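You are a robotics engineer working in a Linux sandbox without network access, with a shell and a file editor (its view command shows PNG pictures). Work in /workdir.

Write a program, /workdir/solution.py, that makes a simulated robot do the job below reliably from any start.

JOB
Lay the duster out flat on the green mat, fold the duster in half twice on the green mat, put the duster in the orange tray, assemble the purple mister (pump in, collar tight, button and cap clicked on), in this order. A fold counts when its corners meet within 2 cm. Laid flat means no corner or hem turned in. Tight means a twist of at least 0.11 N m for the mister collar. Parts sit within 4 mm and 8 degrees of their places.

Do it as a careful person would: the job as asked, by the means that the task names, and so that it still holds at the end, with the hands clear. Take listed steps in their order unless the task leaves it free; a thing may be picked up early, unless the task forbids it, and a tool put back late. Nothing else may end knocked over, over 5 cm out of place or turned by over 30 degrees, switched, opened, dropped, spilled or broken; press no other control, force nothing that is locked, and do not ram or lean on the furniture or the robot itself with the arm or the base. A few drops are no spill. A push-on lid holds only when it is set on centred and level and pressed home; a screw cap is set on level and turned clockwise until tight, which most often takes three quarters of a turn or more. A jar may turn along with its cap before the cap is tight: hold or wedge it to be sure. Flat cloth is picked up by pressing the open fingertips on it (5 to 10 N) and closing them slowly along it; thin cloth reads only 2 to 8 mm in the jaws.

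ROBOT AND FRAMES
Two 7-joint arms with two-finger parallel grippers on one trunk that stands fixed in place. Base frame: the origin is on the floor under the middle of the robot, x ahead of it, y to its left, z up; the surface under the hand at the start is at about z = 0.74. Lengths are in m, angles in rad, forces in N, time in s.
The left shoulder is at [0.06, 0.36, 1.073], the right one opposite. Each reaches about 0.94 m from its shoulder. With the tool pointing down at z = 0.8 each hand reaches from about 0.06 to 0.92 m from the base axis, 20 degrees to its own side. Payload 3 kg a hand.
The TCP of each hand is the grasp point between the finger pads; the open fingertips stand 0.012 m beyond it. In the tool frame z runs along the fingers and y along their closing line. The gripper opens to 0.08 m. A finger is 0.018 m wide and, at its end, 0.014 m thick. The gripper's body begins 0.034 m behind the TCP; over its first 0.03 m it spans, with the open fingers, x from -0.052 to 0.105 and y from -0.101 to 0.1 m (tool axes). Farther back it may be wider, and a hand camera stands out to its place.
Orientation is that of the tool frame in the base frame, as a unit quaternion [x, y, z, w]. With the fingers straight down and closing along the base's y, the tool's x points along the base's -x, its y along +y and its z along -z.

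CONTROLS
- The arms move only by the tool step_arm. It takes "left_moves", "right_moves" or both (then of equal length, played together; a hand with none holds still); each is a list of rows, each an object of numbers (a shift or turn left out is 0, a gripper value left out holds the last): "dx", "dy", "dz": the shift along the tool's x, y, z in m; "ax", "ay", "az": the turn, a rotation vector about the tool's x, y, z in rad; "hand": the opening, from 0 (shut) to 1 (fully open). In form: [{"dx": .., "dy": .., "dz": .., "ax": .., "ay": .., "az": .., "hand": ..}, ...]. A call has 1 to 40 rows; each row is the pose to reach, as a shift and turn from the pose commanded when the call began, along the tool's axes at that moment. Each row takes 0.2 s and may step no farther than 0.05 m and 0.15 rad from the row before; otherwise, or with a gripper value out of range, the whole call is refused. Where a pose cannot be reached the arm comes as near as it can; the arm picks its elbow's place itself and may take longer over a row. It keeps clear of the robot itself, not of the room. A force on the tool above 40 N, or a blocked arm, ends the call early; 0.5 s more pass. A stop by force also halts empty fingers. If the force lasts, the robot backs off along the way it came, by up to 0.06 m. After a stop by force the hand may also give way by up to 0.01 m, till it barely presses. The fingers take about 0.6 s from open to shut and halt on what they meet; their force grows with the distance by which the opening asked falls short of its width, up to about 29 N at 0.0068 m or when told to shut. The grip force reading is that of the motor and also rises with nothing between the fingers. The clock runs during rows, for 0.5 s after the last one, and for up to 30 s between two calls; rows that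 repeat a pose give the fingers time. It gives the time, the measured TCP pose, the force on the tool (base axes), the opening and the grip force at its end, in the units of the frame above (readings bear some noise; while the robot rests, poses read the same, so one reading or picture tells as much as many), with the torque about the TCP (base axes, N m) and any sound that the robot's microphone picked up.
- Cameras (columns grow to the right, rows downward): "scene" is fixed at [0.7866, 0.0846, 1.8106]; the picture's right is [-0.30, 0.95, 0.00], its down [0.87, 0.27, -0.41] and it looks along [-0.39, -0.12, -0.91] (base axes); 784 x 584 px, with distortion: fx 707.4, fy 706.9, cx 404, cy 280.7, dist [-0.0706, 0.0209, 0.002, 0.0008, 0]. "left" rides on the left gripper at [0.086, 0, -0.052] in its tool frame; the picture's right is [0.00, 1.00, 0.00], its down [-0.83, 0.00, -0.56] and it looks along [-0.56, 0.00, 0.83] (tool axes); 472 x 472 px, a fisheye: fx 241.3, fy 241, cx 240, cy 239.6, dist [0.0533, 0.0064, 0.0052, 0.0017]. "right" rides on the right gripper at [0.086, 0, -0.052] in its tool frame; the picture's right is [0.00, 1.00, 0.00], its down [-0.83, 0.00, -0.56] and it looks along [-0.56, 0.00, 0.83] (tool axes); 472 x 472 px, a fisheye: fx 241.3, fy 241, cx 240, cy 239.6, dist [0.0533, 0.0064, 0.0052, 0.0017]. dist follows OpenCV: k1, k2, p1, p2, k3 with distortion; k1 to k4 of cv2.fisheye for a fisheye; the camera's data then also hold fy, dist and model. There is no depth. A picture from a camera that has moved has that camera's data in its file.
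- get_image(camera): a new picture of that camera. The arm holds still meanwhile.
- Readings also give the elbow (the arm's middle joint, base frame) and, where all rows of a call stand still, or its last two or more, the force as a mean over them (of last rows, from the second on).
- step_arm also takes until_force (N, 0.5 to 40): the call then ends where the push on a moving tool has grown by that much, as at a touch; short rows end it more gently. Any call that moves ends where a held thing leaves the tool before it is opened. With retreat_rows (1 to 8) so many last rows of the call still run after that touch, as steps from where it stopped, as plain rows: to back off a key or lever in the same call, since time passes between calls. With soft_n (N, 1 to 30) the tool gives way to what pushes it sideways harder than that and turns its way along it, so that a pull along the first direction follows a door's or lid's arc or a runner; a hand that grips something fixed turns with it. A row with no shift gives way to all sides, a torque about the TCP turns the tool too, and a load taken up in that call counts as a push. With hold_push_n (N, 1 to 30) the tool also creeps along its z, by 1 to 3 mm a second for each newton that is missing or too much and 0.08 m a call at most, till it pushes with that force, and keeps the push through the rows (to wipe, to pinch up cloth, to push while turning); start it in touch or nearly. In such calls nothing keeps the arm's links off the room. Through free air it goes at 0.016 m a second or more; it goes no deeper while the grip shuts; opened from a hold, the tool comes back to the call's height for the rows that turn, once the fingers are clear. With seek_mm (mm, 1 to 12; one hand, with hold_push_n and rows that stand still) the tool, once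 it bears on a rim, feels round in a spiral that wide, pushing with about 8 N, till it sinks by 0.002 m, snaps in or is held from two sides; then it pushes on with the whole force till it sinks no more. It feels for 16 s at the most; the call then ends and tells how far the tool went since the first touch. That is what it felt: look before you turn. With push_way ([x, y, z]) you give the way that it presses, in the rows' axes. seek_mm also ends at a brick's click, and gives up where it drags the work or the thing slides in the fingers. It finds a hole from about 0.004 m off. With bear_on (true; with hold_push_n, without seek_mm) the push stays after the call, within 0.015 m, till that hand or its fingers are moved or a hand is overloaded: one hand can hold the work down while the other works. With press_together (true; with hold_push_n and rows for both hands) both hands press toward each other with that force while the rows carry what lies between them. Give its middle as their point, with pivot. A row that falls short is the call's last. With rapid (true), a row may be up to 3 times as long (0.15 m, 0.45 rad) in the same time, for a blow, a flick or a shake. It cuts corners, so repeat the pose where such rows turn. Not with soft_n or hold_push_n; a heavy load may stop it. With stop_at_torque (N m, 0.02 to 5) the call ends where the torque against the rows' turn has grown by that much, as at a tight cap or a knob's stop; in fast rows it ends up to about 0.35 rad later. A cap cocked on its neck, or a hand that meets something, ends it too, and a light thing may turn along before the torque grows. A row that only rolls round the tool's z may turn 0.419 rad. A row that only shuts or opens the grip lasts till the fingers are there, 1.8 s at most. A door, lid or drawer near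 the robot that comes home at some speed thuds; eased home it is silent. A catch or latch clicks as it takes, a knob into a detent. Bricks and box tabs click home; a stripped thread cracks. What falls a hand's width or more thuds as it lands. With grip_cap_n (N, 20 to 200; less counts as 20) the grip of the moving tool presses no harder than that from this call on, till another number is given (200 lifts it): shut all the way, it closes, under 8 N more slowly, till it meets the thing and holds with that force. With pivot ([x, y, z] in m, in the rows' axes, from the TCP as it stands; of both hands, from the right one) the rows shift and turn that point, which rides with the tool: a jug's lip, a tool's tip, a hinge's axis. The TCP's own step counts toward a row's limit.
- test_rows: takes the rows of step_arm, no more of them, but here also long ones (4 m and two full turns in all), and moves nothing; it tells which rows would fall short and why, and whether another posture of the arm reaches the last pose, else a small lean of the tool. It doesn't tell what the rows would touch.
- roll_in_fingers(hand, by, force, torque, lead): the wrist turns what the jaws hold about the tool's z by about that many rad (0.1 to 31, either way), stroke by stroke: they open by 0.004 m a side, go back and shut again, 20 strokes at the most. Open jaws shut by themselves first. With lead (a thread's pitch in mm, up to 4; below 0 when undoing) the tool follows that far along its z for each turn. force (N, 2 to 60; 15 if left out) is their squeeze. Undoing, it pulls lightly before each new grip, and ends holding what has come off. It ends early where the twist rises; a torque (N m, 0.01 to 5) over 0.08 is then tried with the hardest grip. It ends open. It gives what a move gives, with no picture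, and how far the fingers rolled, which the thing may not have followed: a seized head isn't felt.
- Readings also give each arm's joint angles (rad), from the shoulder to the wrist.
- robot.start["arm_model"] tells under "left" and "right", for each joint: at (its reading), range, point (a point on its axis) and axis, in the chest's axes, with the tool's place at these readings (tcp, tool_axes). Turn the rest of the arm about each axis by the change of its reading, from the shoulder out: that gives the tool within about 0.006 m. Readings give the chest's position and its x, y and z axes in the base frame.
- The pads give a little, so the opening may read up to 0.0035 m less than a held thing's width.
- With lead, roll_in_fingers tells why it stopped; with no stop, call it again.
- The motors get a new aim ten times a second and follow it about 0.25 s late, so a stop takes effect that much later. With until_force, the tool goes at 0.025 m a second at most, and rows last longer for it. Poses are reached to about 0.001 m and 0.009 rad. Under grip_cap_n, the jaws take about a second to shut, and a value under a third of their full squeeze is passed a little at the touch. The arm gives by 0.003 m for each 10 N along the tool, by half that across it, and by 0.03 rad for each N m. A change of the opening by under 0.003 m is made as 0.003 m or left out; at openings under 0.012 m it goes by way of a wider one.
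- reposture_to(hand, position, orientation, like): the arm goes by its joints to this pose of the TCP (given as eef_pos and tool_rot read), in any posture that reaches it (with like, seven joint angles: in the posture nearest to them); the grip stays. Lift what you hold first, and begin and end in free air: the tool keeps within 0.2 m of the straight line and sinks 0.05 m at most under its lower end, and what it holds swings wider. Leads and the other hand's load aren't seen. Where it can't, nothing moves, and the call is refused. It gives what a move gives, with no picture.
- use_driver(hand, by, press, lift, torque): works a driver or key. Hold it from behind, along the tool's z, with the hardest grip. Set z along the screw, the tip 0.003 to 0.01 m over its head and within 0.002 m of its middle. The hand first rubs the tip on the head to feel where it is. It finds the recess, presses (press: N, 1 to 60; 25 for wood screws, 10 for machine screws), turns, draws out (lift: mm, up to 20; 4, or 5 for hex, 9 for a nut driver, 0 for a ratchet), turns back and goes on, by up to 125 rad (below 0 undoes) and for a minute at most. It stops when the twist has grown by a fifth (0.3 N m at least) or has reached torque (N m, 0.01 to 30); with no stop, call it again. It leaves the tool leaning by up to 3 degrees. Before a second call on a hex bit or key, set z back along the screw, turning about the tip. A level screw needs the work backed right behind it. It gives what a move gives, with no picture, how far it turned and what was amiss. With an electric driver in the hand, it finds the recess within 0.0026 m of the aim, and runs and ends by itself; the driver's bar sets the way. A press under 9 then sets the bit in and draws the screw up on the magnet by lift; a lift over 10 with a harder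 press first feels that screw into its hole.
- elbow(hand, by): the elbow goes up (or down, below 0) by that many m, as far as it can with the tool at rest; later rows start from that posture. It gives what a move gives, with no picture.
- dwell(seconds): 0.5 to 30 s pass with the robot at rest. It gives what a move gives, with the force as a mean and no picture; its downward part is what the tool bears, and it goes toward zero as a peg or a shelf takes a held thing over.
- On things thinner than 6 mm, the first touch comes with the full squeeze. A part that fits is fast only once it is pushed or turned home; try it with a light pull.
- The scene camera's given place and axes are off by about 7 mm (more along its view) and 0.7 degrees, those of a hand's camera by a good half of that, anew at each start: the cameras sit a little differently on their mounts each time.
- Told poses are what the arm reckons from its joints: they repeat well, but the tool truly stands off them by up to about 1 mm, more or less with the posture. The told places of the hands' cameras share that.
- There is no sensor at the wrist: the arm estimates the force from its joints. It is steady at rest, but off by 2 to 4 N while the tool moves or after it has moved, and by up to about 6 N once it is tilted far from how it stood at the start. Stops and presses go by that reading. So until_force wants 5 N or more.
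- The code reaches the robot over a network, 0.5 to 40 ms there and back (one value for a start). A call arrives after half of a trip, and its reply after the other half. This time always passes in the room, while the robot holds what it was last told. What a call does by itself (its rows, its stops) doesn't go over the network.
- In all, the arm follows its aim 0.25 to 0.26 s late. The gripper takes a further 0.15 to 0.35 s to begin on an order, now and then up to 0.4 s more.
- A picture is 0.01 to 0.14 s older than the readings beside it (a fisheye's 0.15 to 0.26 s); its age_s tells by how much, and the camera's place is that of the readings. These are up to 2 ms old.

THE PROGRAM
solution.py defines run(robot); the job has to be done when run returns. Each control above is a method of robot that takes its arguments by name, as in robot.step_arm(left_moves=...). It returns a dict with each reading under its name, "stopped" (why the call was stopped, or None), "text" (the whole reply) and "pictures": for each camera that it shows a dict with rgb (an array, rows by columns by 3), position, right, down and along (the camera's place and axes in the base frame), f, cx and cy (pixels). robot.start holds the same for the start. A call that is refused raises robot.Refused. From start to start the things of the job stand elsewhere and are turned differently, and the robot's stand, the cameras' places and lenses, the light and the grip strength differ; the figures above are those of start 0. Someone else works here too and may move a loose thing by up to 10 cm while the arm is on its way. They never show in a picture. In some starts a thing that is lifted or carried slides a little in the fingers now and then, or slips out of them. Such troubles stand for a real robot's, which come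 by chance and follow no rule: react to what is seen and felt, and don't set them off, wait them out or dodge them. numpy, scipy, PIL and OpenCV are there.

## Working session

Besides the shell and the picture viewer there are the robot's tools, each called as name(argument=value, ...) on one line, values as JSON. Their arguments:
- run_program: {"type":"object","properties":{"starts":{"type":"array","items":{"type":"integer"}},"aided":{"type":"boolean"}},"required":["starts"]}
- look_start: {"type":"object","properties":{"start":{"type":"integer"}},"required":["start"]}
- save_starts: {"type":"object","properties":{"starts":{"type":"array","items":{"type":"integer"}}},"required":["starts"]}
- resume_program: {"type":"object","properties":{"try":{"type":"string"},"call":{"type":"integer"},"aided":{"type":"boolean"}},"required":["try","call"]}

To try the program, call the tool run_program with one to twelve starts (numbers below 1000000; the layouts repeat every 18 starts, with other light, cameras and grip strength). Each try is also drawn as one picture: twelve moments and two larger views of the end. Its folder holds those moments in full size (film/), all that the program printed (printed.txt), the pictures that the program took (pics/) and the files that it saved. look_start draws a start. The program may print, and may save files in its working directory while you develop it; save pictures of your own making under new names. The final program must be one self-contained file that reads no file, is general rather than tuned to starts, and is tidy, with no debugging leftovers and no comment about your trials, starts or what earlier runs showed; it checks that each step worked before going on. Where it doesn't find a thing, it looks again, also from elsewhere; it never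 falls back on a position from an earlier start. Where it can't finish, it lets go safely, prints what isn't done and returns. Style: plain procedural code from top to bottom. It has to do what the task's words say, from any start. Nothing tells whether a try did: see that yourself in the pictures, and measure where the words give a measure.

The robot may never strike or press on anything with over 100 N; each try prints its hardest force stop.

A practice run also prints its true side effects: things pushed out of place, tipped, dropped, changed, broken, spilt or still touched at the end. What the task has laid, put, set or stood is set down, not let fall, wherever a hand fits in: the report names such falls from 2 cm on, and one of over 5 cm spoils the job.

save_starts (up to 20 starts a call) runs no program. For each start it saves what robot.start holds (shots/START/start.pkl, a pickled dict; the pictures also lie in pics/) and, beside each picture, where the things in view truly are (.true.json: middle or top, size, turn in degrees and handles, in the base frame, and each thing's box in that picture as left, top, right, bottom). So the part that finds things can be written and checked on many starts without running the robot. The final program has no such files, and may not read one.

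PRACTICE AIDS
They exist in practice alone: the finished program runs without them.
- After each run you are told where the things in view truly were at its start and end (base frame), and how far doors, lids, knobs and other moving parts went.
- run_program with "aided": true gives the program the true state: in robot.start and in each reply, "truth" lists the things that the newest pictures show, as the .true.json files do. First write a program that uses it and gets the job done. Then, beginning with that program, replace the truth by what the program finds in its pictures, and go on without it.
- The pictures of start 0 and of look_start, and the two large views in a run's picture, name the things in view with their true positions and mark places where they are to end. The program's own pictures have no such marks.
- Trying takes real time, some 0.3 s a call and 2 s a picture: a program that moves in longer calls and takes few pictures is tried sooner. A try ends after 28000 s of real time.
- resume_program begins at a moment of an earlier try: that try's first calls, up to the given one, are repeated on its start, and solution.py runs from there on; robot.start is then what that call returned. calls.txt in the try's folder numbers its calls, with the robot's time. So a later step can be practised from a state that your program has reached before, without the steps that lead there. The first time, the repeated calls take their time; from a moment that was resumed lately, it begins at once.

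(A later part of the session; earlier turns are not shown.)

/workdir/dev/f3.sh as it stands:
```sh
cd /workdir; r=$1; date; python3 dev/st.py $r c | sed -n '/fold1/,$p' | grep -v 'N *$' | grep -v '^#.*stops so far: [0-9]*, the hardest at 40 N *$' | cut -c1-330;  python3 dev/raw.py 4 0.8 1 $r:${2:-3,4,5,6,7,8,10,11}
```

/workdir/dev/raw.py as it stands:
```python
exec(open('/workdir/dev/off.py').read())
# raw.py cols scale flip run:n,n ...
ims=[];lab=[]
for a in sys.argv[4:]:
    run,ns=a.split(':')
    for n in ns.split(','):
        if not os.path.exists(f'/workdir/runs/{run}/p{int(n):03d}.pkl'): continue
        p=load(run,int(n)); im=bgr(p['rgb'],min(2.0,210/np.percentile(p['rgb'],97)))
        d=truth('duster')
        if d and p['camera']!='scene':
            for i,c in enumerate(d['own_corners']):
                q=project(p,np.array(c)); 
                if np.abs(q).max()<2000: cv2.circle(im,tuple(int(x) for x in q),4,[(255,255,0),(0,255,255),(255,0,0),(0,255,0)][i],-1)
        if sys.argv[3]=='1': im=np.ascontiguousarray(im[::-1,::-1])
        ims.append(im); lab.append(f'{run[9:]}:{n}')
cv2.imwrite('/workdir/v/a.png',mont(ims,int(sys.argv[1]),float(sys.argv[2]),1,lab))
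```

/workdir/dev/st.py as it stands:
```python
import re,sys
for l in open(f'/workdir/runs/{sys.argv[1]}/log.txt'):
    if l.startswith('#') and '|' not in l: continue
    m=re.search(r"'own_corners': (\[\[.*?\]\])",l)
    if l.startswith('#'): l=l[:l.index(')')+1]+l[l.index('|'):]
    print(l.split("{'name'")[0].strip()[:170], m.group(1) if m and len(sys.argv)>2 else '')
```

```bash
cd /workdir; bash dev/f3.sh 080_start9 3,4,5,6,9,11,12,13
```

```text
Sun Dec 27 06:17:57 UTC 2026
LOOK 2 fold1 call 22 t 263.7 0.521 [(153, 3), (306, 2), (152, 2), (306, 3)] [[0.618, -0.035, 0.748], [0.611, -0.034, 0.749], [0.763, 0.222, 0.744], [0.763, 0.221, 0.749]]
DOWN 3 [([1.1, 1.5, 4.2], [-0.31, 0.3, 0.26]), ([-1.0, -1.1, 4.5], [-0.31, 0.12, -0.09])] [[0.618, -0.035, 0.749], [0.611, -0.034, 0.749], [0.763, 0.222, 0.744], [0.763, 0.221, 0.749]]
TENT 4 [([-1.4, -3.4, 6.6], 0.0128), ([-1.9, -2.3, 4.4], 0.0128)] [[0.627, -0.007, 0.76], [0.622, -0.004, 0.755], [0.763, 0.222, 0.744], [0.762, 0.218, 0.748]]
PINCH 0.0 [('left', 0.7593, 0.0056, 6.6), ('right', 0.7573, 0.0058, 3.0)] 
NECK 5 [-0.00338618 -0.00622579  0.0013     -0.00277825  0.00276091 -0.00886538] [-0.00291769 -0.00515005  0.0013     -0.00253958  0.00405724 -0.00675092] [[0.63, -0.003, 0.761], [0.625, 0.001, 0.755], [0.763, 0.222, 0.744], [0.762, 0.218, 0.748]]
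HANGS 6 0.12768254376984373 0.0054 0.005 [[0.575, -0.036, 1.025], [0.57, -0.033, 1.019], [0.592, -0.005, 0.749], [0.597, -0.001, 0.751]]
LAID None 0.0054 0.0046 [1.1, 0.9, 0.8] [0.1, -0.1, -3.3] [[0.655, 0.099, 0.836], [0.648, 0.103, 0.83], [0.582, -0.029, 0.744], [0.588, -0.024, 0.744]]
CORNER 9 [ 0.59941759 -0.00671301] -1.31 (np.float64(0.0026316449093548642), array([ 0.57384053, -0.04535491]), np.float64(-1.348996938995747)) [[0.655, 0.099, 0.836], [0.648, 0.103, 0.83], [0.582, -0.029, 0.744], [0.588, -0.024, 0.744]]
LAID None 0.0054 0.0046 [0.0, 0.0, 1.0] [1.0, 1.0, -1.0] [[0.596, 0.004, 0.77], [0.59, 0.008, 0.764], [0.578, -0.037, 0.749], [0.587, -0.025, 0.744]]
SET 11 [0.5901 0.0096] along [ 18.  19. -26. -11.] across [ 1.  9. -5. -6.] xy 47 max 49 [[0.596, 0.003, 0.77], [0.59, 0.008, 0.764], [0.578, -0.037, 0.749], [0.587, -0.025, 0.744]]
OPEN 12 [-0.3, 0.4, -1.3] along [  6.   7. -19.   6.] across [ 1. 10. -4. -6.] xy 30 max 34 [[0.583, -0.017, 0.767], [0.576, -0.011, 0.759], [0.574, -0.041, 0.744], [0.589, -0.021, 0.744]]
LOOK 13 fold2 call 52 t 314.1 0.274 [(156, 3), (159, 3), (143, 8), (162, 8)] [[0.583, -0.017, 0.767], [0.576, -0.011, 0.759], [0.574, -0.041, 0.744], [0.589, -0.021, 0.744]]
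CORNER 13 [ 0.57826819 -0.03417848] -1.31 (np.float64(0.0011888208286352329), array([ 0.57452961, -0.04952334]), np.float64(-1.3389969389957468)) [[0.583, -0.017, 0.767], [0.576, -0.011, 0.759], [0.574, -0.041, 0.744], [0.589, -0.021, 0.744]]
RESULT fold2 13 call 52 along [  6.   7. -19.   6.] across [ 1. 10. -4. -6.] xy 30 max 34 
```

View /workdir/v/a.png

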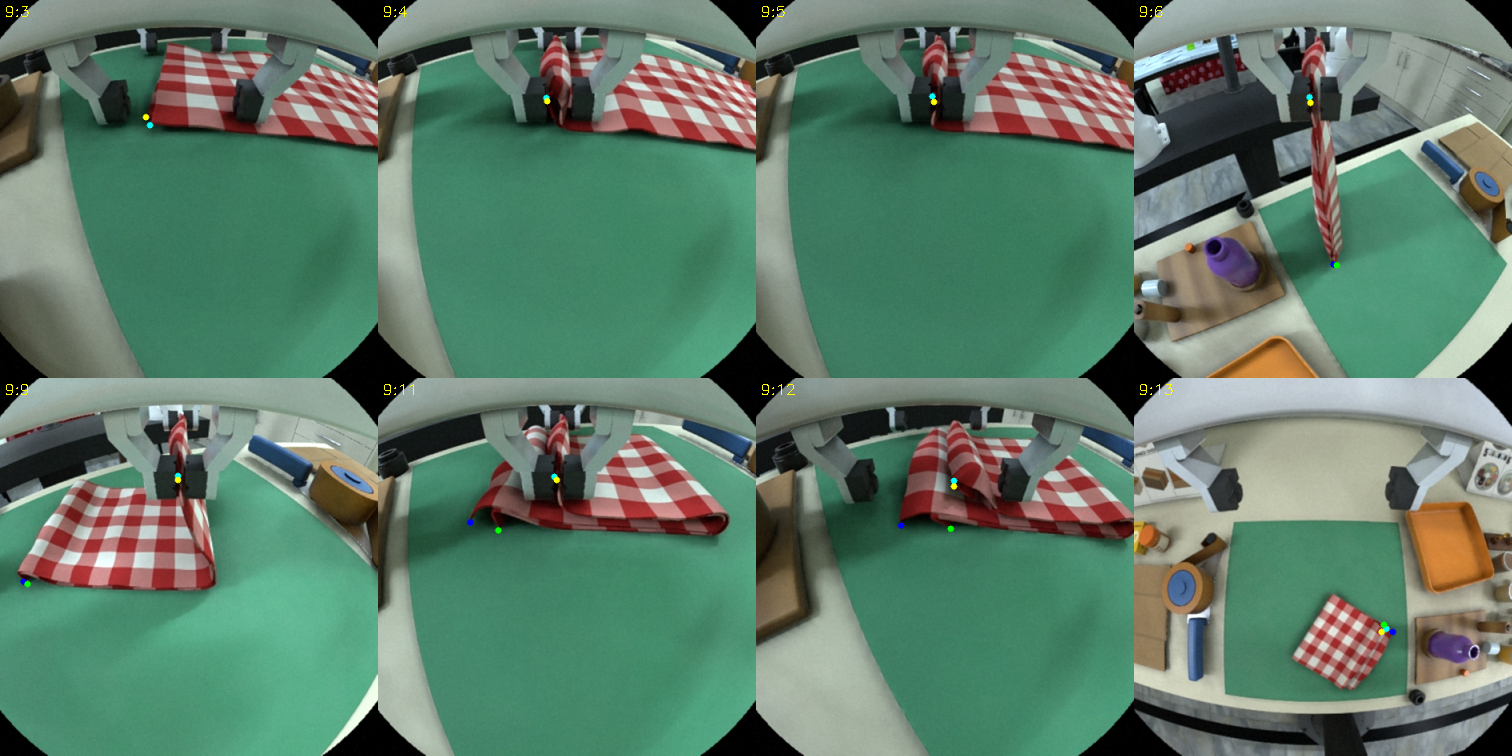

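```bash
cd /workdir; wc -l src/*.py; cat src/10_motion.py src/15_hand.py
```

```text
  233 src/10_motion.py
   31 src/15_hand.py
  127 src/20_camera.py
  109 src/30_mat.py
   85 src/40_cloth_see.py
  557 src/50_cloth_move.py
  239 src/60_mister_see.py
  466 src/70_mister_move.py
 1847 total
import cv2
import numpy as np
from scipy import ndimage
from scipy.optimize import least_squares
from scipy.spatial.transform import Rotation

cv2.setNumThreads(1)

TABLE = 0.74
TIP = 0.012                     # the fingertips stand this far beyond the TCP
FULL_OPEN = 0.08
HANDS = ("left", "right")
SIDE = {"left": 1.0, "right": -1.0}
SHOULDER = {"left": np.array([0.06, 0.36, 1.073]), "right": np.array([0.06, -0.36, 1.073])}
DOWN = np.diag([-1.0, 1.0, -1.0])
UP = np.array([0.0, 0.0, 1.0])

now = {}                        # the robot, its latest readings and what has been measured so far


# ---------------------------------------------------------------- poses
# A pose is [x, y, z, yaw, lean_x, lean_y]: the tool points down, is turned by yaw about the vertical
# (its camera then lies toward yaw + pi) and is leaned by a level rotation vector.

def unit(v):
    v = np.asarray(v, float)
    return v / (np.linalg.norm(v) + 1e-12)


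def heading(angle):
    return np.array([np.cos(angle), np.sin(angle)])


def bearing(v):
    return float(np.arctan2(v[1], v[0]))


def wrap(angle):
    return (angle + np.pi) % (2 * np.pi) - np.pi


def turned(vector):
    return Rotation.from_rotvec(vector).as_matrix()


def pose(xy, z, yaw, pitch=0.0, roll=0.0):
    """A positive pitch raises the hand's camera."""
    lean = pitch * heading(yaw + np.pi / 2) - roll * heading(yaw)
    return np.array([xy[0], xy[1], z, yaw, lean[0], lean[1]])


def shifted(q, by):
    return q + np.r_[by, np.zeros(6 - len(by))]


def axes(q):
    return turned([q[4], q[5], 0.0]) @ turned([0.0, 0.0, q[3]]) @ DOWN


def middle_yaw(hand, q):
    """The yaw at which the last joint is in the middle of its range."""
    wrist = q[:3] - 0.207 * axes(q)[:, 2]
    return bearing(wrist - SHOULDER[hand]) - SIDE[hand] * 0.9


def unwound(hand, q):
    """The same pose with the yaw counted so that the wrist can turn to it."""
    middle = middle_yaw(hand, q)
    return np.r_[q[:3], middle + wrap(q[3] - middle), q[4:]]


def pose_of(hand, point, matrix):
    swing = np.cross(-UP, matrix[:, 2])
    lean = unit(swing) * np.arctan2(np.linalg.norm(swing), -matrix[2, 2])
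    upright = turned(-lean) @ matrix @ DOWN
    return unwound(hand, np.r_[point, bearing(upright[:, 0]), lean[:2]])


def tool(hand):
    return pose_of(hand, np.array(now[hand + "_eef_pos"]), Rotation.from_quat(now[hand + "_tool_rot"]).as_matrix())


def stretch(hand, q):
    """The distance from the shoulder to the wrist."""
    along = axes(q)[:, 2]
    back = SHOULDER[hand] - (q[:3] - 0.207 * along)
    return float(np.linalg.norm(back - 0.088 * unit(back - along * (back @ along))))


def can_reach(hand, q):
    return 0.24 < stretch(hand, q) < 0.705 and abs(wrap(q[3] - middle_yaw(hand, q))) < 2.35


def leaned_to_reach(hand, q):
    """The pose, with the fingers leaning outward as far as the arm needs to get there."""
    out = unit((q[:3] - SHOULDER[hand])[:2])
    for lean in np.arange(0.0, 1.1, 0.02):
        trial = shifted(q, [0, 0, 0, 0, lean * out[1], -lean * out[0]])
        if stretch(hand, trial) < 0.69:
            break
    return trial


def arm_frames(hand, joints):
    """A point on each joint's axis, these axes, and the tool's place and axes."""
    model = now["arm_model"][hand]
    matrix, shift = np.array(now["chest axes"], float).T, np.array(now["chest position"], float)
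    points, spins = np.array(model["point"]), np.array(model["axis"])
    steps = turned(spins * (joints - model["at"])[:, None])
    for i, step in enumerate(steps):
        point = points[i].copy()
        points[i], spins[i] = shift + matrix @ point, matrix @ spins[i]
        shift, matrix = shift + matrix @ (point - step @ point), matrix @ step
    return points, spins, shift + matrix @ model["tcp"], matrix @ np.array(model["tool_axes"]).T


def posture(hand, q):
    """Joint angles for the pose, with the elbow up and no joint near its end; None if there are none."""
    low, high = np.array(now["arm_model"][hand]["range"]).T
    joints = np.array([0.5, 0.1, 0.0, 2.0, 0.0, 1.05, -0.4])
    start = pose_of(hand, *arm_frames(hand, joints)[2:])
    for share in np.r_[np.linspace(0.07, 1.0, 14), np.ones(26)]:
        aim = start + (unwound(hand, q) - start) * share
        points, spins, place, matrix = arm_frames(hand, joints)
        error = np.r_[aim[:3] - place, Rotation.from_matrix(axes(aim) @ matrix.T).as_rotvec()]
        jacobian = np.r_[np.cross(spins, place - points).T, spins.T]
        inverse = jacobian.T @ np.linalg.inv(jacobian @ jacobian.T + 2e-4 * np.eye(6))
        spare = np.linalg.svd(jacobian)[2][-1]
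        pull = -0.5 * ((2 * joints - low - high) / (high - low)) ** 9 - 0.3 * joints * [0, 0, 1, 0, 0, 0, 0]
        change = inverse @ error + spare * (spare @ pull)
        joints = np.clip(joints + change / max(1.0, 2 * np.abs(change).max()), low + 0.04, high - 0.04)
    return joints if np.linalg.norm(error[:3]) < 0.002 and np.linalg.norm(error[3:]) < 0.01 else None


# ---------------------------------------------------------------- moving

def order(control, **arguments):
    started = time.time()  #dev
    reply = getattr(now["robot"], control)(**arguments)
    now.update({name: value for name, value in reply.items() if name != "pictures"})
    log_call(control, arguments, reply, started)  #dev
    return reply


def opening(hand):
    return now[hand + "_gripper_width"]


def row_to(start, goal, width=None):
    back = axes(start).T
    change = np.r_[back @ (goal[:3] - start[:3]), Rotation.from_matrix(back @ axes(goal)).as_rotvec()]
    row = dict(zip(("dx", "dy", "dz", "ax", "ay", "az"), map(float, change)))
    if width is not None:
        row["hand"] = float(np.clip(width / FULL_OPEN, 0.0, 1.0))
    return row


def follow(paths, step=0.08, turn=0.3, widths=None, rest=0, **options):
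    """Move the hands together through their lists of poses. Returns why they were stopped, or None."""
    widths = widths or {}
    last = {hand: tool(hand) for hand in paths}
    track = []
    for goals in zip(*paths.values()):
        goals = dict(zip(paths, goals))
        count = max(max(np.linalg.norm((goals[h] - last[h])[:3]) / step, np.linalg.norm((goals[h] - last[h])[3:]) / turn)
                    for h in paths)
        count = max(1, int(np.ceil(count - 0.02)))
        track += [{h: last[h] + (goals[h] - last[h]) * (i + 1) / count for h in paths} for i in range(count)]
        last = goals
    track += [last] * rest
    if step > 0.048 or turn > 0.145:
        options["rapid"] = True
    while track:
        start = {hand: tool(hand) for hand in paths}
        count = 1
        while count < min(40, len(track)) and all(np.linalg.norm((track[count][h] - start[h])[3:]) < 3.0 for h in paths):
            count += 1
        rows = {h + "_moves": [row_to(start[h], goals[h], widths.get(h)) for goals in track[:count]] for h in paths}
        aim, track = track[count - 1], track[count:]
        if order("step_arm", **rows, **options)["stopped"]:
            return now["stopped"]
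        if any(np.linalg.norm(gap[:3]) > 0.02 or np.linalg.norm(gap[3:]) > 0.1 for gap in (tool(h) - aim[h] for h in paths)):
            return "out of reach"
    return None


def move(hand, *goals, width=None, **options):
    return follow({hand: list(goals)}, widths={hand: width}, **options)


def creep(hand, *goals, step=0.03, **options):
    return move(hand, *goals, step=step, turn=0.14, **options)


def set_jaws(widths, rows=1, **options):
    moves = {hand + "_moves": [{"hand": float(np.clip(width / FULL_OPEN, 0.0, 1.0))}] * rows for hand, width in widths.items()}
    return order("step_arm", **moves, **options)


def swing(hand, q):
    """Go to a pose through free air, and into a good posture for it."""
    joints = posture(hand, q)
    try:
        if joints is not None:
            return order("reposture_to", hand=hand, position=q[:3].tolist(), like=joints.tolist(),
                         orientation=Rotation.from_matrix(axes(q)).as_quat().tolist())["stopped"]
    except now["robot"].Refused as error:
        log("REFUSED", hand, q.round(3), joints.round(2), error)  #dev
        pass
    log("NO POSTURE", hand, q.round(3), joints)  #dev
    return move(hand, unwound(hand, q))


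def raised(hand, q, height):
    return leaned_to_reach(hand, np.r_[q[:2], height, q[3:]]) if q[2] < height - 0.005 else q


def travel(goals, height=0.98, widths=None, **options):
    """Up to a safe height, across, and down to the goals."""
    far = {hand: q for hand, q in sorted(goals.items()) if np.abs((unwound(hand, q) - tool(hand)) * [10, 10, 0, 1, 1, 1]).max() > 0.1}
    low = {hand: [raised(hand, tool(hand), height)] for hand in far if tool(hand)[2] < height - 0.005}
    stop = follow(low) if low else None
    if all(tool(hand)[2] > min(0.9, height - 0.01) for hand in low):
        stop = None
    for hand, goal in far.items():
        stop = stop or swing(hand, raised(hand, goal, height))
    return stop or follow({hand: [unwound(hand, goal)] for hand, goal in goals.items()}, widths=widths, **options)


def parking(hand):
    return pose([0.40, SIDE[hand] * 0.42 + now.get("mat", [0.0, 0.1])[1]], 1.08, 0.0)


# ---------------------------------------------------------------- the hand's shape, in the tool frame

def block(x, y, z):
    lines = [np.linspace(low, high, int(np.ceil((high - low) / 0.009)) + 1) for low, high in (x, y, z)]
    grid = np.stack(np.meshgrid(*lines, indexing="ij"), -1)
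    shell = np.ones(grid.shape[:3], bool)
    shell[1:-1, 1:-1, 1:-1] = False
    return grid[shell]


BODY = np.concatenate([block((-0.021, 0.021), (-0.102, 0.102), (-0.07, -0.034)),
                       block((-0.032, 0.032), (-0.102, 0.102), (-0.105, -0.07)),
                       block((-0.053, -0.028), (-0.017, 0.017), (-0.078, -0.038)),
                       block((0.073, 0.109), (-0.016, 0.016), (-0.08, -0.044)),
                       block((0.03, 0.073), (-0.012, 0.012), (-0.1, -0.06)),
                       block((-0.045, 0.045), (-0.045, 0.045), (-0.2, -0.105)),
                       block((-0.07, -0.03), (-0.07, -0.03), (-0.14, -0.1))])
FINGER = np.array([[x, share * np.interp(z, [-0.034, 0.0, TIP], [0.026, 0.016, 0.014]), z]
                   for x in (-0.0095, -0.003, 0.003, 0.0095) for share in (0.0, 0.33, 0.67, 1.0)
                   for z in np.linspace(-0.034, TIP, 9)])


def body_points(q):
    return q[:3] + BODY @ axes(q).T


def finger_points(q, width):
    one = FINGER + [0.0, width / 2, 0.0]
    return q[:3] + np.concatenate([one, one * [1, -1, 1]]) @ axes(q).T
```

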